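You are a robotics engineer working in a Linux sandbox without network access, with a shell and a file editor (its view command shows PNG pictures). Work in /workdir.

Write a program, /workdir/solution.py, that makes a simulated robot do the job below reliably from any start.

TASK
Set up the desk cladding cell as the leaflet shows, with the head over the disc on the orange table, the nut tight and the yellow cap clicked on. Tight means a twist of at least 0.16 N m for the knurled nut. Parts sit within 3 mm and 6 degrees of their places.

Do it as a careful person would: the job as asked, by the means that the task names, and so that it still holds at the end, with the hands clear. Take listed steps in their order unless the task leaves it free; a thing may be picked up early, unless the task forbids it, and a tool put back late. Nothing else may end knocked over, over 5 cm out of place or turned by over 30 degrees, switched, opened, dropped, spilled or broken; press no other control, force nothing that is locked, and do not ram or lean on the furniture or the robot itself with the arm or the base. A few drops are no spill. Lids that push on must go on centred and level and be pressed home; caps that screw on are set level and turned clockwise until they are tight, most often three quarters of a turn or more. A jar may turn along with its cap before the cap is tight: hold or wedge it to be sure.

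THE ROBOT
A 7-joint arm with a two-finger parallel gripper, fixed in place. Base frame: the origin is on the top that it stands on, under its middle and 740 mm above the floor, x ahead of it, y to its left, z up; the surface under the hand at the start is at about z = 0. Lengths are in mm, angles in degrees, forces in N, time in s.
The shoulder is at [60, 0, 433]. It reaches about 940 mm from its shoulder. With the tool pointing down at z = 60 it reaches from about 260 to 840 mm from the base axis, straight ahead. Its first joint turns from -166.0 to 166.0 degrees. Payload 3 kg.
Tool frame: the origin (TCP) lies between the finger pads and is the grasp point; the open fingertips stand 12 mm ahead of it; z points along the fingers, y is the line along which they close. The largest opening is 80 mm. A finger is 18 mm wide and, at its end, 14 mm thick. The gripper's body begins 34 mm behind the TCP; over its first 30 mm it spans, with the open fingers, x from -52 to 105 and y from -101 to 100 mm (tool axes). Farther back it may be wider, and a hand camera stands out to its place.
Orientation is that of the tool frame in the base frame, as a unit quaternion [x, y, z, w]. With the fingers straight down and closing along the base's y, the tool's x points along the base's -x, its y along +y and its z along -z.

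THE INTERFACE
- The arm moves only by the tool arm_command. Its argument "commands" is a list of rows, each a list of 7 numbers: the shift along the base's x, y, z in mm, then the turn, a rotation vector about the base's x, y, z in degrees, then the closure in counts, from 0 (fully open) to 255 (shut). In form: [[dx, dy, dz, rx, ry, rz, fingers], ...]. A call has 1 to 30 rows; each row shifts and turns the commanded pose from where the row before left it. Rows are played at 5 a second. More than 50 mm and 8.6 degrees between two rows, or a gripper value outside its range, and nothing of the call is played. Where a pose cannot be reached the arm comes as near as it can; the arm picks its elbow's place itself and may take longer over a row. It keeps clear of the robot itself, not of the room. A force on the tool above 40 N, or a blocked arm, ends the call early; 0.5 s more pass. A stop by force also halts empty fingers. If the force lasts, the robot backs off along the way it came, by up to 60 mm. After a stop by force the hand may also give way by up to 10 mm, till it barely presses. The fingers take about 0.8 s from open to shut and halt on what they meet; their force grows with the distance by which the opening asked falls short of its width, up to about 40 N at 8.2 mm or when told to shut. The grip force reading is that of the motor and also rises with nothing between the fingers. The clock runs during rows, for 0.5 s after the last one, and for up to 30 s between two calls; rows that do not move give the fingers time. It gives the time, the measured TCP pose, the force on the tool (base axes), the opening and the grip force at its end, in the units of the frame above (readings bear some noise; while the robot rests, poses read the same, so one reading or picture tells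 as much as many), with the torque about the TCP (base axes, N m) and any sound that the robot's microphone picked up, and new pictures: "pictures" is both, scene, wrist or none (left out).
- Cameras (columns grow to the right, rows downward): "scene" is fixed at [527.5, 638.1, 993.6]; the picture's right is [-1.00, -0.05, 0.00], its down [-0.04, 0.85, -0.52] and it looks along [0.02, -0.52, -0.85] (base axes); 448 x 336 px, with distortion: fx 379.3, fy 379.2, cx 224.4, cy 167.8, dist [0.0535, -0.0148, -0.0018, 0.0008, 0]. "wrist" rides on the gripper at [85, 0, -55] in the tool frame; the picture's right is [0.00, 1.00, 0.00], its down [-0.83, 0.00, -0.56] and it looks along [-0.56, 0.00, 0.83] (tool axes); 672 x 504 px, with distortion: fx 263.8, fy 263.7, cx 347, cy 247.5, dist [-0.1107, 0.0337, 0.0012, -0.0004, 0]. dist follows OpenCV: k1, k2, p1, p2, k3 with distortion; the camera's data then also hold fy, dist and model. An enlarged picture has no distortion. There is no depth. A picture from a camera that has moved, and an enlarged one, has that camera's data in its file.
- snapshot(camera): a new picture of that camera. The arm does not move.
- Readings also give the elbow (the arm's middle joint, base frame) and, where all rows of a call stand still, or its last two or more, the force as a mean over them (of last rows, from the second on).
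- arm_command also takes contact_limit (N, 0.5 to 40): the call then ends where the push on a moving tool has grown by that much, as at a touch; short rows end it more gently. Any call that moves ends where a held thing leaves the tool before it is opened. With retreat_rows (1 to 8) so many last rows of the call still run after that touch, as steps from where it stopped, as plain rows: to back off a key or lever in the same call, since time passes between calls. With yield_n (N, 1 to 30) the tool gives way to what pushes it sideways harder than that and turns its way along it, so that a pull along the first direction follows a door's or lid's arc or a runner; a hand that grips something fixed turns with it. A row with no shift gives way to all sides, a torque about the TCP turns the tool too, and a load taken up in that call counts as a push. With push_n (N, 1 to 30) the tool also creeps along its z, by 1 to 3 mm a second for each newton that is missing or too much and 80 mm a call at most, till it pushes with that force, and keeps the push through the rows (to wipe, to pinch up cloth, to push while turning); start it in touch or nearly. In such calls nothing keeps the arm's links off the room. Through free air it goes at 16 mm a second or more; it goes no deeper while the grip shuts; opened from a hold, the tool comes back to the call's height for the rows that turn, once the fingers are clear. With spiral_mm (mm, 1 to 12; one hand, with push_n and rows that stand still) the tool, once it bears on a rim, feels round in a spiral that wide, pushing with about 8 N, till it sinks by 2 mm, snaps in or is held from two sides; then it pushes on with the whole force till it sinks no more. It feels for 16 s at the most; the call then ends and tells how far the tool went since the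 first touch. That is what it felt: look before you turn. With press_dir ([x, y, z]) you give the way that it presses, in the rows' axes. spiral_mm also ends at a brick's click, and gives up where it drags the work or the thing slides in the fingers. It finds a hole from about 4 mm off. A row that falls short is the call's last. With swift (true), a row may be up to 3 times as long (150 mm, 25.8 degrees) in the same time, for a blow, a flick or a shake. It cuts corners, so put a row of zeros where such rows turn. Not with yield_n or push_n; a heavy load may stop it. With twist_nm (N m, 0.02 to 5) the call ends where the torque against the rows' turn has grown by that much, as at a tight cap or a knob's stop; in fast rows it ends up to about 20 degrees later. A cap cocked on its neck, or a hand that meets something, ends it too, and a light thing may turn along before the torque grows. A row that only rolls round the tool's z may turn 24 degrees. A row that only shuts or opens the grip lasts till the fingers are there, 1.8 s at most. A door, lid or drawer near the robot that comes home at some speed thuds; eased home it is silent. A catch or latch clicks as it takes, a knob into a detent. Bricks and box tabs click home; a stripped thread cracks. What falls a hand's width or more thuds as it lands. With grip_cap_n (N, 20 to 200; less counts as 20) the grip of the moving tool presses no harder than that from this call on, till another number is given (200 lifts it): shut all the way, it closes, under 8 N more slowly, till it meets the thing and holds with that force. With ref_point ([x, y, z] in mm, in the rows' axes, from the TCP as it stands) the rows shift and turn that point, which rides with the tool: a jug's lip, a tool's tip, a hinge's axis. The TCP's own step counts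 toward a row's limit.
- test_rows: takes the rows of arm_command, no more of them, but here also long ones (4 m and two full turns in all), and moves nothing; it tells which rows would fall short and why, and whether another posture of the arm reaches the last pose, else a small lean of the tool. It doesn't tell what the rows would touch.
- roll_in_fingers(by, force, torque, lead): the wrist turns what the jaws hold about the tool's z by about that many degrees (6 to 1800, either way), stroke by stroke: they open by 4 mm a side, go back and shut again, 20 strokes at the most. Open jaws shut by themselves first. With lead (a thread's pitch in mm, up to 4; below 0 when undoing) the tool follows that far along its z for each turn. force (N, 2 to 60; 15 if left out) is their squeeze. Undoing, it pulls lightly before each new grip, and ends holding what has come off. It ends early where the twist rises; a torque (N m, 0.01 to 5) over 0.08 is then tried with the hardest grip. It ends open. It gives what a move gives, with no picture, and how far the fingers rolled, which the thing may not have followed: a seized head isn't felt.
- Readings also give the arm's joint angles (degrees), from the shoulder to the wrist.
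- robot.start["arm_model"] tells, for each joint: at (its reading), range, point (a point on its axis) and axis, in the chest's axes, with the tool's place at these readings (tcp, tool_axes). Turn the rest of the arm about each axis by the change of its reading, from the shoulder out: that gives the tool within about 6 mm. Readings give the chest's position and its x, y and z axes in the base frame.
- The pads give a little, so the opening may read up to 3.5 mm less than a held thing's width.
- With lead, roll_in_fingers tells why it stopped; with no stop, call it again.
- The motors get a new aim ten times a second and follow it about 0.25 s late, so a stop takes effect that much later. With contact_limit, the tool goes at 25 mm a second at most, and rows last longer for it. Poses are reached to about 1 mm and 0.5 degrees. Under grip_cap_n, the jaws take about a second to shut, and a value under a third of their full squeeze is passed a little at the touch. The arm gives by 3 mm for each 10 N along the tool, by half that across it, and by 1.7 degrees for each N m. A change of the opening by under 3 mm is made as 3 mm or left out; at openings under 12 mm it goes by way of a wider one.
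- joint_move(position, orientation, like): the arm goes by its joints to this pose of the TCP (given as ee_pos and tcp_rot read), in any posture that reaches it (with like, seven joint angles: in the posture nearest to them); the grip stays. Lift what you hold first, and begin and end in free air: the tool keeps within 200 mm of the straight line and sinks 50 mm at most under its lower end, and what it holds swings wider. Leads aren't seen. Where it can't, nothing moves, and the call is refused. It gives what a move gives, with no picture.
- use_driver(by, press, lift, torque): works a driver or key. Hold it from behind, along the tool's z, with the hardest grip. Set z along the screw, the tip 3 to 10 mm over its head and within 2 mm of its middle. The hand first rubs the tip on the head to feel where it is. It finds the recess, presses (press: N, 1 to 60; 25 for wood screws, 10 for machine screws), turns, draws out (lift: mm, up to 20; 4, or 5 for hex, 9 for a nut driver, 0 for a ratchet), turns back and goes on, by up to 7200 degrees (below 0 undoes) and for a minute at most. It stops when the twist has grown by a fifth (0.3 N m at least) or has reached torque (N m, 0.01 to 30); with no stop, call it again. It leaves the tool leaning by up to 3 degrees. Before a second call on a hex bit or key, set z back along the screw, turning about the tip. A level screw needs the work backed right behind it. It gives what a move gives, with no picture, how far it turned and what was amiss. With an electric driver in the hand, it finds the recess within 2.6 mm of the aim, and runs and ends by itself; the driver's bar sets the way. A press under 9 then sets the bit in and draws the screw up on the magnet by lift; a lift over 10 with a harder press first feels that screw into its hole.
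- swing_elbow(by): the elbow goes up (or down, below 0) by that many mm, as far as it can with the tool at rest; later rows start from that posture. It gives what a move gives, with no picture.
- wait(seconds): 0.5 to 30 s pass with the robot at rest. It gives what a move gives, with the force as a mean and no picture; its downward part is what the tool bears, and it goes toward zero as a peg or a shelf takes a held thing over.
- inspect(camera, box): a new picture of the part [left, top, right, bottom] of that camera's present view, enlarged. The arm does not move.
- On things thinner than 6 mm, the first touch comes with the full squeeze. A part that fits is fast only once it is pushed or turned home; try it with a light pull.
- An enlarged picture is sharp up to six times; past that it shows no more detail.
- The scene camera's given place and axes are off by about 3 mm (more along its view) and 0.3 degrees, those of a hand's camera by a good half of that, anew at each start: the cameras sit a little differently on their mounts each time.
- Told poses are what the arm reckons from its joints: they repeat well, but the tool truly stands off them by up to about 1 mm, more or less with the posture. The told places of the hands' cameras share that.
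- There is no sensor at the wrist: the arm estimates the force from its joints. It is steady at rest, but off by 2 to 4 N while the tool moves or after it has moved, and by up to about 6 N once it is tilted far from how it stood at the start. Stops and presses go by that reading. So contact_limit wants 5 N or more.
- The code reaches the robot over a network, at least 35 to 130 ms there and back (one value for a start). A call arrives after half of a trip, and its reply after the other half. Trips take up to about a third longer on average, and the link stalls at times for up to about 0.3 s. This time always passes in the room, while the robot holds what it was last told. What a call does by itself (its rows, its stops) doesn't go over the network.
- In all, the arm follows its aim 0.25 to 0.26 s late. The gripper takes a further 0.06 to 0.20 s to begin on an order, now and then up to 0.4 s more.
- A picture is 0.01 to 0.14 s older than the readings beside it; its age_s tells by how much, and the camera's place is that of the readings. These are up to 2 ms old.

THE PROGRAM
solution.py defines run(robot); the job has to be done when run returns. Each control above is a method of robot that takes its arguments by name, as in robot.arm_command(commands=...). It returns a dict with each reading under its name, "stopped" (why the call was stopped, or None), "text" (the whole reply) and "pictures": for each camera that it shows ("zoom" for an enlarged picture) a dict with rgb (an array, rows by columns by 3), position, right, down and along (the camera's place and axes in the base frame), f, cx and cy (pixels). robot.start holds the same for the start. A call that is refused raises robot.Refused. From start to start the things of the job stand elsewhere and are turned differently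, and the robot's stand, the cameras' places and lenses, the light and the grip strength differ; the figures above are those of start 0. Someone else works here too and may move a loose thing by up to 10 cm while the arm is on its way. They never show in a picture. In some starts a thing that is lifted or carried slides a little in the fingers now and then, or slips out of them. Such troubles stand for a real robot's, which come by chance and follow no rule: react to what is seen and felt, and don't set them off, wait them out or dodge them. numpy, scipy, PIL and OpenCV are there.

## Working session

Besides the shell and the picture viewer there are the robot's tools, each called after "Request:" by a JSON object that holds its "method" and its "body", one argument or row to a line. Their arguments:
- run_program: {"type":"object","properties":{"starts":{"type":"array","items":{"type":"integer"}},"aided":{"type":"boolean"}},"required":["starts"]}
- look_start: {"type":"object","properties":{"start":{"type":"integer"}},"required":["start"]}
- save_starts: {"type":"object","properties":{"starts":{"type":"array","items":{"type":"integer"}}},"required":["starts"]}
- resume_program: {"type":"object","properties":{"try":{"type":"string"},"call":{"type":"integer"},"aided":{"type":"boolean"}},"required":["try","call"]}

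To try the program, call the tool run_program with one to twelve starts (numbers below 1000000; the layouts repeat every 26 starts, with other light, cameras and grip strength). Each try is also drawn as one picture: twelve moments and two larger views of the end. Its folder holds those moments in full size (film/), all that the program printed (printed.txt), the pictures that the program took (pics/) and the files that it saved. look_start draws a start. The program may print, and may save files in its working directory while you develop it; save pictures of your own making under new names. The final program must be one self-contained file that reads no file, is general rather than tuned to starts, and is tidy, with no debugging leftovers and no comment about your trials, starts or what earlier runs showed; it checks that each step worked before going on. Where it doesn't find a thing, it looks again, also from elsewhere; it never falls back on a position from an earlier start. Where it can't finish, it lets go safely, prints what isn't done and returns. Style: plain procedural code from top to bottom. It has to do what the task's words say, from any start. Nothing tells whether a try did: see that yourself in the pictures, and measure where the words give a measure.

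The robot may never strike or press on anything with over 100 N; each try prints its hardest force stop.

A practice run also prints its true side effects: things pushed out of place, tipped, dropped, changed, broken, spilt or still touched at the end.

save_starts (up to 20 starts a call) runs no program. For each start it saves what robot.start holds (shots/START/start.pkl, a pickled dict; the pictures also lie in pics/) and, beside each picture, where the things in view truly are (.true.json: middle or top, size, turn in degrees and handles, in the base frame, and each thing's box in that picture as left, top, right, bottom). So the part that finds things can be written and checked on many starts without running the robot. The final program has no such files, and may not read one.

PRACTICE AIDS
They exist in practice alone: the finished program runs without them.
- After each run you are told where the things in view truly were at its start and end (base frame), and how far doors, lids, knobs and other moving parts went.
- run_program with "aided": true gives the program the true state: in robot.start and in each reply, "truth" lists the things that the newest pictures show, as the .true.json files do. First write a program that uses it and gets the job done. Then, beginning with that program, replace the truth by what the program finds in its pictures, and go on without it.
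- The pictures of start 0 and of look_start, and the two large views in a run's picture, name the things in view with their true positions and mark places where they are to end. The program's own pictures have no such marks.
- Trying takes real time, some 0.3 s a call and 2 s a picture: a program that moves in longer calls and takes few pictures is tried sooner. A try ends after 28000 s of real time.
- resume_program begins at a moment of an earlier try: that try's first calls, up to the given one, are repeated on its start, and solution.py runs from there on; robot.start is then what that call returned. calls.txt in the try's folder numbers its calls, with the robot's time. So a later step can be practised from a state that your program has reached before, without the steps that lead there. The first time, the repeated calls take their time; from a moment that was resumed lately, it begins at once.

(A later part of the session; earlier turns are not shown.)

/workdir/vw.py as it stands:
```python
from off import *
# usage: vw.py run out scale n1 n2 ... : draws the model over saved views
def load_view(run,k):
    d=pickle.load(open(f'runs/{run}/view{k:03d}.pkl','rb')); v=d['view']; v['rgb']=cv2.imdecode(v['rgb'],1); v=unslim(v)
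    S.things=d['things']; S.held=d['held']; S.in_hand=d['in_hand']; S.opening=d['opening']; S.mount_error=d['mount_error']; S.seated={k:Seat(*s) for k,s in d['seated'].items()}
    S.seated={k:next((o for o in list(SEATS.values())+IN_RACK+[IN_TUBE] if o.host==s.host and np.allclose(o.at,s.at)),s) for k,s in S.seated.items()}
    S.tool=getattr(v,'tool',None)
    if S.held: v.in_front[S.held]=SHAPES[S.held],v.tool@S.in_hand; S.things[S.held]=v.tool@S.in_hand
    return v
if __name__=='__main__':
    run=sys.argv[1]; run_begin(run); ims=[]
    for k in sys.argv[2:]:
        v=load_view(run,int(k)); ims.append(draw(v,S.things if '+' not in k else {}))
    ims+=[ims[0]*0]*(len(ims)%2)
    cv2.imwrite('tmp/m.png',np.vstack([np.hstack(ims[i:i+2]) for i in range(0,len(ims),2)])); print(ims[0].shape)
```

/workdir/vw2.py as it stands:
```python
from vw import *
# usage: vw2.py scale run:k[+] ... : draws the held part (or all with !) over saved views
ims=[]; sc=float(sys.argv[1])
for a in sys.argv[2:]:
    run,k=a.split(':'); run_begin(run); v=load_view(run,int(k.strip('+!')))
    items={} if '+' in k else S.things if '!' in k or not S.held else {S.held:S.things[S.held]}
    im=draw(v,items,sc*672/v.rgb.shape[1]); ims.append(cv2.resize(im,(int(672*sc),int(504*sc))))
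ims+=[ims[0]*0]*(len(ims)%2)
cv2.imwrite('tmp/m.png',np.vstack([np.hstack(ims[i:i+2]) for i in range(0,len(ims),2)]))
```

```bash
cd /workdir && python3 lg.py 017_start8 "plan|push|TROUBLE|found|part |truth|check|grip|held" 215:330 -v | head -60
```

```text
== 017_start8
216 truth head arm [531.0 432.0 51.0] yaw -135.0 tilt 0
217 truth head arm [587.0 283.0 141.0] yaw -135.0 tilt 0
218 truth head arm [577.0 113.0 220.0] yaw -135.0 tilt 0
218 held arm share 0.68 1 moved [0.14 -0.01 -0.22] [-0.11 0.16 0.09] first 0.68 0.54 TRUE-EST [0.2 0.3 0.7] tilt 0/0.3
221 truth head arm [576.0 114.0 182.0] yaw -135.0 tilt 0
221 held arm share 0.71 1 moved [-0.06 0.01 0.03] [-0.11 -0.03 0.04] first 0.71 0.61 TRUE-EST [0.1 0.8 0.7] tilt 0/0.3
222 truth head arm [576.0 114.0 178.0] yaw -135.0 tilt 1
223 truth head arm [577.0 114.0 174.0] yaw -135.0 tilt 0
224 truth head arm [577.0 114.0 172.0] yaw -135.0 tilt 1
230 truth head arm [577.0 114.0 133.0] yaw -135.0 tilt 0
232 truth head arm [577.0 114.0 132.0] yaw -135.0 tilt 2
234 part arm share 0.77 0.78 moved [0.26 -0.46 -0.87] [-1.52 -1.06 -0.02]
234 plan nut to cell final cost 1.2 1.2 0.0 grip [0. 0. 11.5] leans [0 0] askew [0 0] drop 0.0
234 plan nozzle to None stopover cost 22.86 0.24 0.24 grip [0. 0. 24.] leans [10 10] askew [0 0] drop 0.0
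246 part nozzle share 0.76 0.78 moved [0.55 0.06 1.35] [0. -0.33 -0.]
248 part nozzle share 0.77 0.77 moved [-0.41 -0.26 0.46] [0.08 -0.37 0.01]
251 grip nozzle 23.4 22.3 [0.2 -0.6 2.3]
253 truth powder nozzle [672.0 46.0 83.0] yaw -137.0 tilt 180
254 truth powder nozzle [672.0 46.0 127.0] yaw -137.0 tilt 180
255 truth powder nozzle [671.0 46.0 172.0] yaw -137.0 tilt 180
256 . [672.3 45.0 241.2] F [1.4 -0.3 0.2] op 0.0 32.3 q [5 29 0 105 -2 55 -12] heard: thud stopped: the held thing left the tool
256 truth powder nozzle [669.0 45.0 43.0] yaw -137.0 tilt 180
256 TROUBLE the nozzle slipped in the fingers
260 check nut 0.72 55.7
260 check body 0.74 88.55
260 check lens 0.0 -2.25
260 check cap 0.0 -2.25
260 found nozzle (0 ()) [668.74 44.53 44.07] 180 0.9
260 plan nozzle to None stopover cost 22.86 0.24 0.24 grip [0. 0. 24.] leans [10 10] askew [0 0] drop 0.0
269 part nozzle share 0.78 0.79 moved [-1.2 0.41 -0.74] [0.13 -0.67 -0.01]
272 part nozzle share 0.75 0.73 moved [0.23 -0.3 -0.01] [0.03 -0.24 0.05]
275 grip nozzle 23.4 22.3 [0.7 -0.6 1.5]
276 truth powder nozzle [668.0 46.0 83.0] yaw -137.0 tilt 180
277 truth powder nozzle [668.0 46.0 127.0] yaw -137.0 tilt 180
278 truth powder nozzle [668.0 46.0 172.0] yaw -137.0 tilt 180
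279 truth powder nozzle [667.0 46.0 217.0] yaw -137.0 tilt 180
280 . [642.1 227.7 207.6] F [-1.5 0.8 2.2] op 0.0 32.0 q [22 35 0 102 -1 54 -6] stopped: the held thing left the tool
280 truth powder nozzle [647.0 231.0 47.0] yaw -146.0 tilt 159
280 TROUBLE the nozzle slipped in the fingers
282 truth powder nozzle [653.0 208.0 43.0] yaw -142.0 tilt 180
284 check nut 0.74 37.44
284 check body 0.67 79.03
284 check lens 0.69 57.2
284 check cap 0.64 44.3
284 found nozzle (0 ()) [653.2 207.15 44.26] 180 0.93
284 plan nozzle to None stopover cost 13.4 2.52 1.13 grip [0. 0. 60.] leans [50 28] askew [0 0] drop 0.0
294 part nozzle share 0.94 0.96 moved [0.48 0.13 -0.45] [0.17 -0.13 -0.]
297 part nozzle share 0.94 0.96 moved [-0.13 0.07 -0.25] [0.01 -0.03 0.]
300 grip nozzle 32.0 31.6 [-0.4 -0.4 5.3]
302 truth powder nozzle [653.0 207.0 82.0] yaw -142.0 tilt 180
303 truth powder nozzle [653.0 208.0 127.0] yaw -142.0 tilt 180
306 truth powder nozzle [530.0 433.0 79.0] yaw -119.0 tilt 102
306 held nozzle share 0.55 21 moved [-0.72 0.02 0.53] [0.06 0.13 0.07] first 0.55 0.35 TRUE-EST [-0.8 1.2 0.3] tilt 102/102.0
310 truth powder nozzle [531.0 432.0 41.0] yaw -119.0 tilt 102
310 held nozzle share 0.58 21 moved [0.12 0.03 -0.13] [0.01 -0.07 0.01] first 0.58 0.36 TRUE-EST [-0.5 0.7 -0.1] tilt 102/102.0
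313 truth powder nozzle [531.0 432.0 37.0] yaw -119.0 tilt 102
313 truth powder nozzle [531.0 432.0 34.0] yaw -119.0 tilt 102
314 truth powder nozzle [531.0 432.0 32.0] yaw -119.0 tilt 102
316 truth powder nozzle [531.0 432.0 29.0] yaw -120.0 tilt 102
```

```bash
cd /workdir && python3 lg.py 017_start4 "view|part" 415:440 -v; cat off.py | head -40
```

```text
== 017_start4
417 view 60
425 view 61
425 part nozzle share 0.2 0.2 moved [1.28 0.38 0.65] [-0.85 1.39 1.28]
428 view 62
428 view 63
431 view 64
439 view 65
439 part nozzle share 0.19 0.19 moved [1.52 0.55 0.31] [-0.21 0.33 0.46]
import glob, json, pickle, time, sys
import sol
from sol import *
NAMES={'workpiece disc':'disc','small die block':'block','height collar':'collar','head arm':'arm','knurled nut':'nut','powder nozzle':'nozzle','head body':'body','lens barrel':'lens','yellow dust cap':'cap','gold spatter guard':'guard','leaflet':'leaflet'}
DBG.file=sys.stdout; DBG.save=False
def unslim(d):
    v=SimpleNamespace(**d); v.soft=cv2.GaussianBlur(v.rgb.astype(np.float32)+20,(0,0),0.8); v.level=np.percentile(v.soft.mean(2),75); v.mask=None; v.slack=getattr(v,"slack",0); return v
def truth(n):
    out={}
    for cam in 'scene','wrist':
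        j=json.load(open(f'shots/{n}/pics/000_{cam}.true.json'))
        for t in (j['things'] if isinstance(j,dict) else j):
            if t['name'] in NAMES: out[NAMES[t['name']]]=t
    return out
def load(n):
    d=pickle.load(open(sorted(glob.glob(f'runs/00[678]_start{n}/data.pkl'))[-1],'rb'))
    start=pickle.load(open(f'shots/{n}/start.pkl','rb'))
    q=DBG.quiet; DBG.quiet=True; begin(SimpleNamespace(start=start)); DBG.quiet=q
    return SimpleNamespace(C=d['C'],first=unslim(d['first']),calib=[unslim(v) for v in d['calib']],survey=[unslim(v) for v in d['survey']],truth=truth(n))
def draw(view,items,scale=1):
    im=cv2.resize(view.rgb[...,::-1].copy(),None,fx=scale,fy=scale,interpolation=cv2.INTER_CUBIC)
    for name,T in items.items():
        if name=='stand': continue
        P,_=edges_in_view(view,name,T)
        for u,v in np.round((project(view,apply(T,P))+.5)*scale-.5).astype(int): im[v,u]=(0,255,0); im[min(v+1,im.shape[0]-1),u]=(255,0,255)
    return im
STARTS=[0,1,2,3,4,5,7,8,9,10,12,15,17]
def prep(n):
    d=load(n); S.things['cell']=d.C
    r=fit('cell',d.C,d.calib,[20,20,.3,.3,.3,5],12,mount_doubt=2.5); C=r.T; S.mount_error=r.mount_error
    C=pose([*C[:2,3],0],turn(Z,np.degrees(np.arctan2(C[1,0],C[0,0]))))
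    for k in 'cell','plate','rack','holder': S.things[k]=C
    for k,T in zip(['guard']+PANELS,RACK_SLOTS): S.things[k]=C@T
    for v in d.survey+[d.first]: v.T=v.told@nudge(S.mount_error)
    d.C=C; return d
def true_pose(name,t):
    R=turn(Z,t['yaw'])@turn(X,t['tilt'])
    return pose(np.array(t['centre'])-R@middle(SHAPES[name]),R)

def run_view(run,k,opening=80):
```

```bash
cd /workdir && python3 vw2.py 1 017_start4:60! 017_start4:61! 017_start4:60+ 017_start4:61+ && ls -la tmp/m.png
```

```text
-rw-r--r-- 1 agent agent 1326738 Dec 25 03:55 tmp/m.png
```

View /workdir/tmp/m.png

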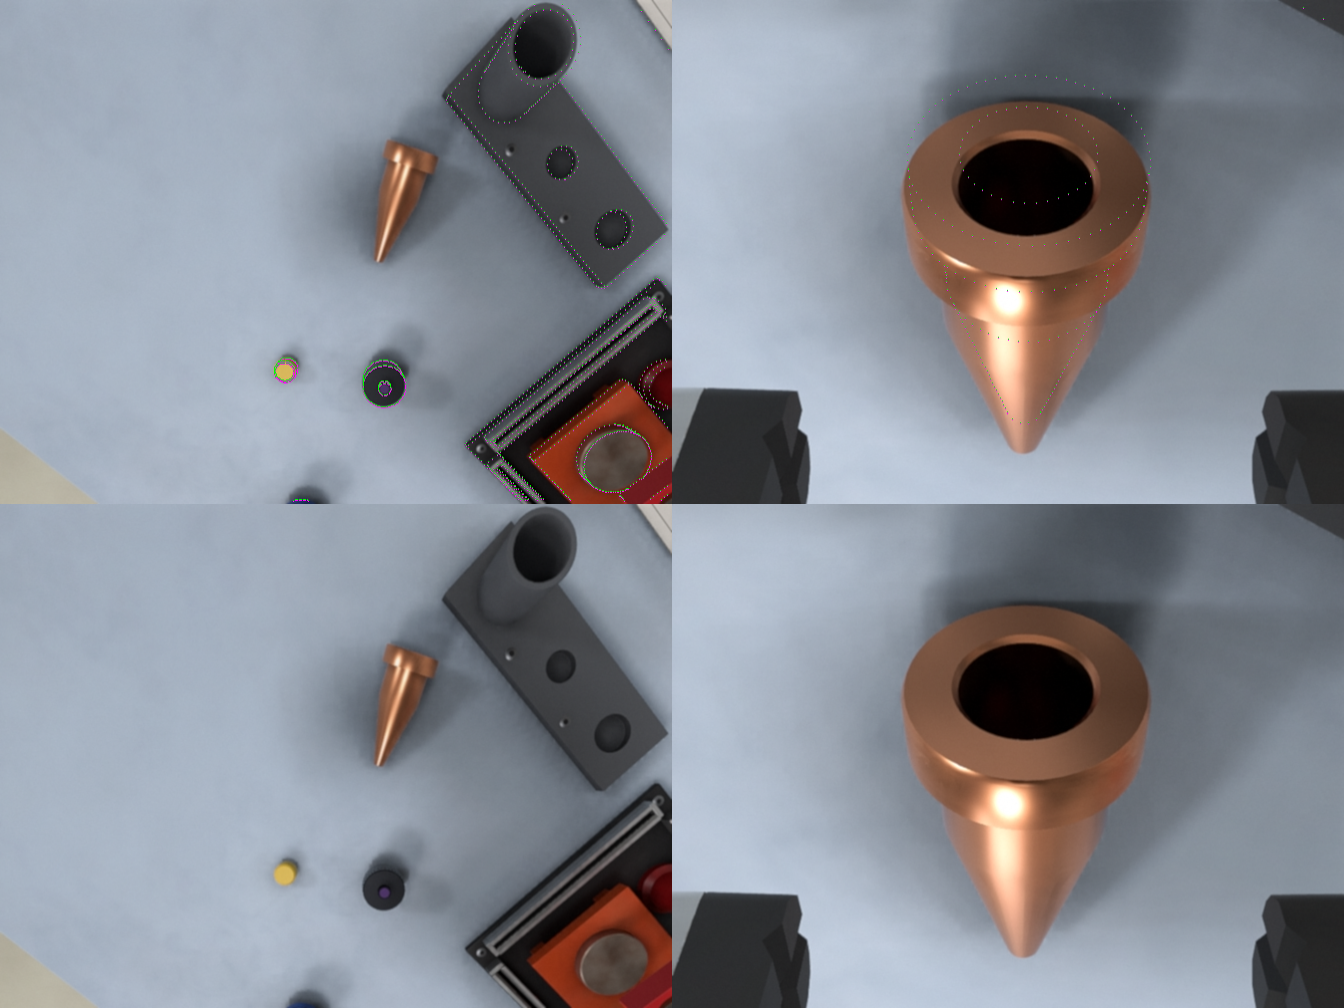

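```bash
cd /workdir && cat t17.py; sed -n 40,80p off.py; python3 lg.py 017 "held (panel|guard)|at seat|short|TROUBLE|host (plate|rack)|register plate" 600:3000 | cut -c1-190
```

```text
from vw import *
run,k=sys.argv[1],int(sys.argv[2]); run_begin(run)
w=load_view(run,k); a=load_view(run,k+1); name=S.held; host='plate'
register([a],host,1.5); tool=w.tool; T0=tool@S.in_hand; mid=middle(SHAPES[name])
for views,lab in ([w,a],'both'),([a],'scene'),([w],'wrist'):
  for dz in 0,3,6:
    T=lifted(T0,dz); r=fit(name,T,views,[2,.3,1.5,.3,2,.3],4,tool[:3,:3],.05)
    d=np.linalg.inv(T0)@r.T; print(lab,dz,apply(d,mid)-mid,rotation_between(pose(),d),round(r.share,2),round(r.newest,2),round(r.surplus))
print('ray in sheet frame',unit(unapply(T0,a.T[:3,3])-mid))
ims=[draw(a,{name:T,host:S.things[host]},3) for T in (T0,fit(name,lifted(T0,3),[a],[2,.3,1.5,.3,2,.3],4,tool[:3,:3],.05).T)]
cv2.imwrite('tmp/m.png',np.hstack([i[130:1000,200:1150] for i in ims]))
def run_view(run,k,opening=80):
    f=glob.glob(f'runs/{run}/pics/{k:03d}_*.json')[0]; j=json.load(open(f)); j['rgb']=cv2.imread(f[:-4]+'png')[...,::-1]
    S.opening=opening; return make_view(j,'scene' not in f)
def run_begin(run):
    n=int(run.split('start')[1]); start=pickle.load(open(f'shots/{n}/start.pkl','rb'))
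    q=DBG.quiet; DBG.quiet=True; begin(SimpleNamespace(start=start)); DBG.quiet=q
    S.things=pickle.load(open(f'runs/{run}/things.pkl','rb'))
== 017_start0
601 host plate share 0.65 moved [0.05 0.05 -0.05] [-0.28 -0.19 -0.01]
601 register plate 0.61 [-0.29 -0.29 0.51] [175]
601 held panel 1 share 0.68 1 moved [0.5 0.34 -0.28] [-0.48 0.26 -0.07] first 0.68 0.69 TRUE-EST [-0.6 -0.4 -0.3] tilt 0/0.4
608 short [0.76 0.27 13.54] [0.9 -0.2 1.3]
608 short [0.76 0.27 13.54] [0.9 -0.2 1.3]
608 TROUBLE the panel 1 does not go in
621 host plate share 0.66 moved [0.17 -0.01 -0.41] [-0.38 -0.13 0.]
621 register plate 0.65 [-0.08 -0.65 0.22] [293]
621 held panel 1 share 0.69 1 moved [-0.59 -0.17 0.45] [0.38 -0.57 0.03] first 0.69 0.72 TRUE-EST [-0.4 0.9 -0.2] tilt 1/0.9
625 host plate share 0.66 moved [-0.03 -0.06 0.3] [-0.36 -0.18 -0.02]
625 register plate 0.62 [-0.17 -0.5 0.73] [189]
625 held panel 1 share 0.7 1 moved [0.1 -0.02 0.05] [-0.08 0.27 0.06] first 0.7 0.75 TRUE-EST [-0.7 -0.1 -0.] tilt 0/0.3
631 short [0.28 0.85 0.35] [0.8 -0.7 2.4]
631 short [0.28 0.85 0.35] [0.8 -0.7 2.4]
638 register plate 0.64 [0.21 0.06 -0.18] [291]
638 at seat panel 1 plate [0.72 0.5 0.47 0.3 0.25 0.2 0.19 0.21 0.28 0.14 0.25 0.18 0.28 0.17 0.35] [-1.1 -0.22 -0.55] [0.12 0. -0.24]
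674 host plate share 0.59 moved [-0.4 -0.87 0.2] [-0.11 -0.15 -0.07]
674 register plate 0.69 [-0.27 1.03 -1.21] [148]
674 held panel 2 share 0.55 1 moved [2.23 -0.3 -1.02] [0.12 0. 0.11] first 0.55 0.65 TRUE-EST [-0.8 1.2 -0.6] tilt 0/0.2
677 host plate share 0.6 moved [0.03 0.13 0.] [-0.28 -0.12 0.02]
677 register plate 0.66 [-0.19 0.83 -0.94] [102]
677 held panel 2 share 0.58 1 moved [0.32 -0.23 0.02] [0.11 0.05 0.11] first 0.58 0.63 TRUE-EST [-0.2 1.1 -0.8] tilt 0/0.3
684 short [0.78 -0.47 0.11] [1.7 1.6 2.9]
684 short [0.78 -0.47 0.11] [1.7 1.6 2.9]
690 register plate 0.61 [-0.18 0.58 -0.69] [116]
690 at seat panel 2 plate [0.67 0.42 0.38 0.16 0.21 0.19 0.16 0.25 0.13 0.21 0.2 0.21 0.18 0.23 0.14] [-0.63 0.39 -0.89] [-0.02 0.08 0.21]
722 host rack share 0.68 moved [0.08 1.73 -0.23] [-0.15 -0.22 0.]
722 held guard share 0.74 1 moved [-0.98 -0.23 -0.54] [0.18 0.43 -0.04] first 0.74 0.75 TRUE-EST [-0.7 1.4 -0.1] tilt 0/0.4
725 host rack share 0.68 moved [0.05 0.1 0.22] [-0.16 -0.28 0.01]
725 held guard share 0.78 1 moved [-0.18 -0.11 -0.1] [0.21 -0.02 0.07] first 0.78 0.82 TRUE-EST [-0.8 0.9 0.6] tilt 0/0.2
731 short [0.43 -0.27 -0.26] [-0.1 -0.3 -0.3]
731 short [0.43 -0.27 -0.26] [-0.1 -0.3 -0.3]
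738 at seat guard rack [0.86 0.53 0.83 0.53 0.43 0.22 0.26 0.27 0.23 0.25 0.27 0.21 0.28 0.17 0.28] [-0.62 0. -1.11] [0.09 0.41 -0.06]
768 host plate share 0.63 moved [-1.76 -0.12 -0.04] [-0.23 -0.24 0.03]
768 register plate 0.71 [-1.14 -0.01 -0.46] [148]
768 held panel 3 share 0.68 1 moved [0.27 -0.27 0.17] [0.23 -0.32 0.03] first 0.68 0.71 TRUE-EST [1.8 -0.8 -0.9] tilt 0/0.5
771 host plate share 0.61 moved [0.43 -0.04 -0.23] [-0.25 -0.34 0.03]
771 register plate 0.71 [-0.69 -0.18 0.11] [122]
771 held panel 3 share 0.77 1 moved [-1.41 -0.16 -0.58] [0.16 0.1 0.08] first 0.77 0.82 TRUE-EST [-0. 0.9 -0.5] tilt 0/0.1
778 short [-0.05 0.24 0.35] [0. -0.7 -0.3]
778 short [-0.05 0.24 0.35] [0. -0.7 -0.3]
784 register plate 0.56 [-0.09 0.02 0.05] [77]
784 at seat panel 3 plate [0.79 0.47 0.63 0.14 0.29 0.16 0.17 0.21 0.29 0.2 0.18 0.12 0.23 0.16 0.35] [0.28 -0.38 -1.02] [-0.34 0.05 -0.05]
824 host plate share 0.5 moved [-0.08 1.55 0.35] [0.04 -0.03 -0.]
824 register plate 0.6 [-0.13 -1.24 0.5] [133]
824 held guard share 0.8 1 moved [1.69 -0.06 -0.95] [-0.03 -1.01 0.13] first 0.8 0.89 TRUE-EST [0.3 0.6 0.9] tilt 1/1.1
828 host plate share 0.55 moved [-0.03 0.27 0.15] [0.03 -0.01 -0.02]
828 register plate 0.61 [-0.16 -1.41 0.23] [109]
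828 held guard share 0.79 1 moved [0.22 -0.03 -0.36] [-0.12 0.15 -0.11] first 0.79 0.87 TRUE-EST [0.4 -0.2 0.4] tilt 0/0.4
835 short [0.88 0.37 3.91] [0.2 0.1 -0.6]
835 short [0.88 0.37 3.91] [0.2 0.1 -0.6]
835 TROUBLE the guard does not go in
854 host plate share 0.53 moved [-0.02 -0.15 -0.25] [0.01 0.09 -0.]
854 register plate 0.6 [-0.17 -1.36 0.41] [130]
854 held guard share 0.75 1 moved [0.78 0.02 -1.67] [0.12 3.85 0.14] first 0.75 0.8 TRUE-EST [0.4 0.2 1.2] tilt 4/3.8
857 host plate share 0.59 moved [0.1 -0.07 -0.01] [-0.05 -0.01 0.02]
857 register plate 0.63 [-0.08 -1.37 0.26] [124]
857 held guard share 0.75 1 moved [0.63 -0.08 -0.37] [-0. 0.39 -0.13] first 0.75 0.8 TRUE-EST [0.3 0.3 0.6] tilt 1/0.5
864 short [-0.52 -0.33 -1.] [-0.4 0.4 -1.4]
864 short [-0.52 -0.33 -1.] [-0.4 0.4 -1.4]
874 register plate 0.49 [-0.26 -0.33 -0.14] [44]
874 at seat guard plate [0.69 0.71 0.42 0.49 0.44 0.28 0.4 0.55 0.21 0.22 0.27 0.45 0.56 0.25 0.22] [0.25 0.07 -0.48] [0.85 0.08 0.09]
== 017_start4
== 017_start5
610 short [0.72 0.65 1.91] [0.9 1. 0.9]
610 short [0.72 0.65 1.91] [0.9 1. 0.9]
639 short [-0.2 -0.12 -1.06] [0.6 0. 0.9]
639 short [-0.2 -0.12 -1.06] [0.6 0. 0.9]
675 host plate share 0.6 moved [-0.15 0.62 -0.17] [-0.09 -0.21 0.06]
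675 register plate 0.56 [0.03 -0.25 0.67] [155]
675 held panel 1 share 0.7 21 moved [-7.87 0.13 8.91] [-0.21 -4.77 -0.02] first 0.33 0.26 TRUE-EST [-1.1 -0.4 5.] tilt 5/4.9
675 TROUBLE the panel 1 has slid in the fingers
694 host plate share 0.63 moved [-0.03 -0.27 -0.06] [-0.04 -0.19 -0.02]
694 register plate 0.55 [-0.24 -0.17 0.47] [138]
694 held panel 1 share 0.67 1 moved [-0.48 0. -0.53] [0.05 0.11 0.02] first 0.67 0.66 TRUE-EST [-1.1 -0.4 4.9] tilt 0/0.1
697 host plate share 0.63 moved [-0.03 -0.12 -0.38] [-0.06 -0.15 -0.01]
697 register plate 0.54 [-0.74 0.02 -1.27] [98]
697 held panel 1 share 0.74 1 moved [0.46 0.05 -0.35] [-0.09 -0.15 0.05] first 0.74 0.77 TRUE-EST [-1.7 -0.1 4.1] tilt 0/0.2
704 short [-1. 0.84 0.7] [2. 0.9 5.]
704 short [-1. 0.84 0.7] [2. 0.9 5.]
709 register plate 0.51 [-0.38 0.66 0.16] [95]
709 at seat panel 1 plate [0.21 0.22 0.14 0.16 0.12 0.3 0.11 0.28 0.13 0.16 0.19 0.19 0.2 0.17 0.16] [5.63 1.3 8.17] [-0.45 5.66 -0.45]
709 TROUBLE the panel 1 does not sit right
== 017_start8
632 short [0.38 -0.06 1.33] [-1. 0.6 3.8]
632 short [0.38 -0.06 1.33] [-1. 0.6 3.8]
656 TROUBLE the lens slipped in the fingers
682 TROUBLE the lens has slid in the fingers
701 short [0.33 0.04 0.94] [-2.9 0.5 6.6]
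701 short [0.33 0.04 0.94] [-2.9 0.5 6.6]
739 short [-0.06 0.25 -0.96] [-1.4 -0.6 4.9]
739 short [-0.06 0.25 -0.96] [-1.4 -0.6 4.9]
775 host plate share 0.6 moved [-0.74 0.54 0.29] [0.01 0.2 0.18]
775 register plate 0.51 [-0.23 -0.01 0.19] [69]
775 held panel 1 share 0.61 21 moved [1.88 0.13 1.51] [-0.28 4.11 0.22] first 0.42 0.3 TRUE-EST [1.5 -0.3 -2.1] tilt 4/4.2
775 TROUBLE the panel 1 has slid in the fingers
792 host plate share 0.58 moved [-0.23 -0.03 -0.74] [-0.1 0.29 0.01]
792 register plate 0.51 [-0.38 -0.58 -0.06] [71]
792 held panel 1 share 0.53 1 moved [-0.6 0. 0.04] [-0.03 -0.04 -0.03] first 0.53 0.58 TRUE-EST [1.7 -1.2 -1.6] tilt 0/0.3
795 host plate share 0.58 moved [0.04 -0.2 -0.01] [-0.15 0.26 -0.01]
795 register plate 0.56 [0. -0.35 1.22] [92]
795 held panel 1 share 0.56 1 moved [-0.22 -0.31 0.32] [0.36 0.12 0.03] first 0.56 0.58 TRUE-EST [2.3 -1.7 -1.3] tilt 0/0.1
800 short [1.65 -0.3 15.5] [-1.4 -1.2 0.8]
800 short [1.65 -0.3 15.5] [-1.4 -1.2 0.8]
800 TROUBLE the panel 1 does not go in
815 host plate share 0.58 moved [0.18 -0.09 -0.07] [-0.09 0.27 -0.04]
815 register plate 0.51 [-0.03 -0.63 -0.21] [70]
815 held panel 1 share 0.58 1 moved [0.37 0.2 -0.11] [-0.33 -0.11 0.07] first 0.58 0.6 TRUE-EST [1.5 -1.2 -1.3] tilt 0/0.5
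818 host plate share 0.57 moved [-0.12 -0.07 0.08] [-0.14 0.21 0.02]
818 register plate 0.58 [0.2 -0.34 1.19] [102]
818 held panel 1 share 0.58 1 moved [0.6 0.11 -0.26] [-0.04 0.3 -0.02] first 0.58 0.64 TRUE-EST [1.3 -0.3 -1.6] tilt 0/0.2
822 short [0.94 0.38 16.4] [-1.4 -1.4 3.4]
822 short [0.94 0.38 16.4] [-1.4 -1.4 3.4]
822 TROUBLE the panel 1 does not go in
850 host rack share 0.51 moved [0.91 0.72 -0.67] [-0.19 -0.04 -0.03]
850 held panel 1 share 0.59 21 moved [4.31 -0.38 5.58] [0.48 3.43 -0.02] first 0.27 0.13 TRUE-EST [1.6 -0.9 -1.4] tilt 4/3.2
850 TROUBLE the panel 1 has slid in the fingers
866 host rack share 0.5 moved [-0.48 0.51 -0.08] [-0.48 0.12 -0.02]
866 held panel 1 share 0.53 1 moved [0.04 -0.31 0.09] [0.15 0.24 0.15] first 0.53 0.63 TRUE-EST [0.7 -1.2 -0.1] tilt 0/0.2
869 host rack share 0.49 moved [-0.26 0.03 -0.09] [-0.5 0.14 -0.04]
869 held panel 1 share 0.61 1 moved [0.29 0.11 1.11] [-0.16 0.14 -0.03] first 0.61 0.66 TRUE-EST [0.9 -0.5 0.9] tilt 0/0.3
875 short [0.91 -0.85 1.03] [-0.1 -1.2 2.6]
875 short [0.91 -0.85 1.03] [-0.1 -1.2 2.6]
880 at seat panel 1 rack [0.58 0.54 0.34 0.31 0.2 0.16 0.18 0.17 0.23 0.15 0.16 0.15 0.18 0.12 0.22] [1.09 -0.56 -0.24] [0.18 0.1 -0.11]
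913 host plate share 0.49 moved [-0.36 -0.26 1.] [0.64 -0.32 -0.07]
913 register plate 0.51 [-0.5 -0.81 0.02] [65]
913 held panel 1 share 0.42 21 moved [-0.73 -0.09 -0.28] [-0.05 -0.11 0.09] first 0.42 0.28 TRUE-EST [1.9 -1.6 1.8] tilt 1/0.3
917 host plate share 0.55 moved [0.32 -0.14 0.29] [-0.13 0.24 0.07]
917 register plate 0.57 [0.24 -0.4 1.22] [102]
917 held panel 1 share 0.55 1 moved [-0.39 -0. 0.34] [-0.01 0.32 0.03] first 0.55 0.52 TRUE-EST [1.9 -2.2 1.9] tilt 1/0.2
923 short [0.81 0.4 11.13] [0. -0.5 5.]
923 short [0.81 0.4 11.13] [0. -0.5 5.]
923 TROUBLE the panel 1 does not go in
940 host plate share 0.6 moved [-0.24 -0.32 0.38] [-0.04 0.16 0.05]
940 register plate 0.51 [-0.04 -0.01 -0.16] [67]
940 held panel 1 share 0.44 21 moved [0.44 -0.13 0.79] [0.1 0.44 0.07] first 0.44 0.28 TRUE-EST [2.4 -1.7 3.2] tilt 1/0.5
945 host plate share 0.58 moved [0.19 -0.05 -0.04] [-0.13 0.11 -0.03]
945 register plate 0.57 [0.31 0.07 0.91] [94]
945 held panel 1 share 0.53 21 moved [-0.2 0.01 0.47] [-0.06 0.17 -0.01] first 0.53 0.47 TRUE-EST [1.8 -1.7 3.5] tilt 0/0.1
954 short [0.81 -0.14 10.37] [0.1 -1.6 4.]
954 short [0.81 -0.14 10.37] [0.1 -1.6 4.]
954 TROUBLE the panel 1 does not go in
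970 host plate share 0.6 moved [-0.06 0.34 -0.01] [-0.08 0.15 0.02]
970 register plate 0.51 [0. -0.31 0.] [63]
970 held panel 1 share 0.42 21 moved [0.27 0.01 -0.2] [-0.02 -0.42 0.09] first 0.42 0.27 TRUE-EST [1.9 -1.6 3.2] tilt 0/0.7
974 host plate share 0.58 moved [0. -0.16 0.02] [-0.11 0.13 -0.03]
974 register plate 0.57 [0.31 -0.08 1.22] [101]
974 held panel 1 share 0.53 21 moved [0.08 0.04 0.21] [-0.01 0.24 -0.07] first 0.53 0.44 TRUE-EST [1.6 -1.1 3.5] tilt 0/0.1
982 short [0.4 0.37 10.18] [-0.7 0. 4.1]
982 short [0.4 0.37 10.18] [-0.7 0. 4.1]
982 TROUBLE the panel 1 does not go in
1009 host rack share 0.52 moved [0.38 0.95 -0.73] [-0.42 0.33 -0.]
1009 held panel 1 share 0.56 1 moved [1.46 0.2 -1.63] [-0.24 0.47 0.14] first 0.56 0.57 TRUE-EST [1.8 -0.9 0.9] tilt 0/0.4
1012 host rack share 0.49 moved [-0.16 0.12 -0.28] [-0.52 0.36 -0.04]
1012 held panel 1 share 0.66 1 moved [0.11 -0.13 -0.33] [0.21 -0.28 -0.09] first 0.66 0.75 TRUE-EST [1.5 -0.3 1.1] tilt 1/0.4
1019 short [-0.61 -0.02 -0.2] [1.2 -1. 2.9]
1019 short [-0.61 -0.02 -0.2] [1.2 -1. 2.9]
1024 at seat panel 1 rack [0.7 0.55 0.37 0.33 0.17 0.18 0.16 0.19 0.19 0.17 0.18 0.16 0.2 0.16 0.24] [-0.13 -0.78 -0.33] [-0.01 0.12 -0.13]
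1063 host plate share 0.69 moved [-0.42 -0.75 1.13] [-0.06 0.05 -0.02]
1063 register plate 0.51 [-0.58 -0.19 -0.1] [63]
1063 held panel 1 share 0.37 21 moved [2.01 0.07 0.34] [-0.01 -0.37 0.21] first 0.37 0.22 TRUE-EST [0.3 -0. 1.5] tilt 0/0.3
1069 host plate share 0.71 moved [-0.16 0.05 -0.1] [-0.21 0.07 0.01]
1069 register plate 0.57 [-0.48 -0.17 1.39] [97]
1069 held panel 1 share 0.53 21 moved [1.58 0.02 0.87] [-0.05 -0.02 0.25] first 0.53 0.48 TRUE-EST [2.1 -1.3 2.8] tilt 0/0.1
1077 short [0.97 -0.56 11.48] [-0.4 -0.8 3.3]
1077 short [0.97 -0.56 11.48] [-0.4 -0.8 3.3]
1077 TROUBLE the panel 1 does not go in
1097 host plate share 0.69 moved [0.41 -0.16 0.47] [-0.09 0.05 -0.05]
1097 register plate 0.51 [-0.34 -0. -0.13] [64]
1097 held panel 1 share 0.43 21 moved [0.66 0.06 3.66] [0.09 0.12 0.14] first 0.37 0.29 TRUE-EST [2.2 -1.5 5.7] tilt 0/0.2
1102 host plate share 0.69 moved [-0.13 -0.18 -0.04] [-0.19 0.02 0.02]
1102 register plate 0.57 [-0.15 0.26 1.2] [95]
1102 held panel 1 share 0.58 1 moved [-0.41 -0.13 0.38] [-0.02 -0.39 -0.03] first 0.58 0.55 TRUE-EST [2.5 -1.3 6.9] tilt 0/0.2
1108 short [0.99 -0.13 7.87] [-0.6 0.1 4.2]
1108 short [0.99 -0.13 7.87] [-0.6 0.1 4.2]
1108 TROUBLE the panel 1 does not go in
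1128 host plate share 0.71 moved [0.01 0.14 0.02] [-0.08 0.07 -0.06]
1128 register plate 0.51 [-0.48 -0.05 0.02] [63]
1128 held panel 1 share 0.38 21 moved [0.39 0.08 -0.76] [0.07 -0.02 -0.01] first 0.38 0.31 TRUE-EST [2.6 -2. 6.] tilt 0/0.2
1134 host plate share 0.71 moved [-0.07 -0.05 -0.29] [-0.13 0.11 0.04]
1134 register plate 0.56 [-0.2 -0.03 1.35] [93]
1134 held panel 1 share 0.56 1 moved [-0.42 -0.08 0.96] [-0.04 -0.02 -0.] first 0.56 0.53 TRUE-EST [2.4 -1.2 7.1] tilt 0/0.2
1140 short [0.63 0.36 7.73] [0.4 -1. 3.5]
1140 short [0.63 0.36 7.73] [0.4 -1. 3.5]
1140 TROUBLE the panel 1 does not go in
1166 host rack share 0.55 moved [1.49 -0.1 -0.57] [-0.61 0.53 0.06]
1166 held panel 1 share 0.49 21 moved [-1.24 -0.05 -0.74] [0.04 0.18 -0.17] first 0.49 0.4 TRUE-EST [2. -0.4 5.6] tilt 0/0.2
1171 host rack share 0.51 moved [0.08 -0.1 -0.56] [-0.36 0.49 0.02]
1171 held panel 1 share 0.54 21 moved [-1.31 -0.02 -0.27] [-0.03 0.08 -0.04] first 0.54 0.48 TRUE-EST [0.8 -0. 6.] tilt 0/0.2
1179 short [-0.14 -0.08 -2.48] [0.5 0.7 1.4]
1179 short [-0.14 -0.08 -2.48] [0.5 0.7 1.4]
1185 at seat panel 1 rack [0.72 0.53 0.44 0.32 0.23 0.18 0.19 0.17 0.23 0.16 0.16 0.13 0.18 0.13 0.2] [0.85 -0.22 -0.28] [-0.07 0.03 0.13]
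```

```bash
cd /workdir && python3 lg.py 017_start8 "view" 1125:1136 -v; python3 lg.py 017_start5 "view" 690:710 -v
```

```text
== 017_start8
1128 view 168
1128 view 169
1134 view 170
1134 view 171
== 017_start5
694 view 103
694 view 104
697 view 105
697 view 106
709 view 107
709 view 108
```

```bash
cd /workdir && python3 vw2.py 1 017_start8:168 017_start8:169 017_start8:170 017_start8:171 017_start5:105 017_start5:106 && echo ok
```

```text
ok
```

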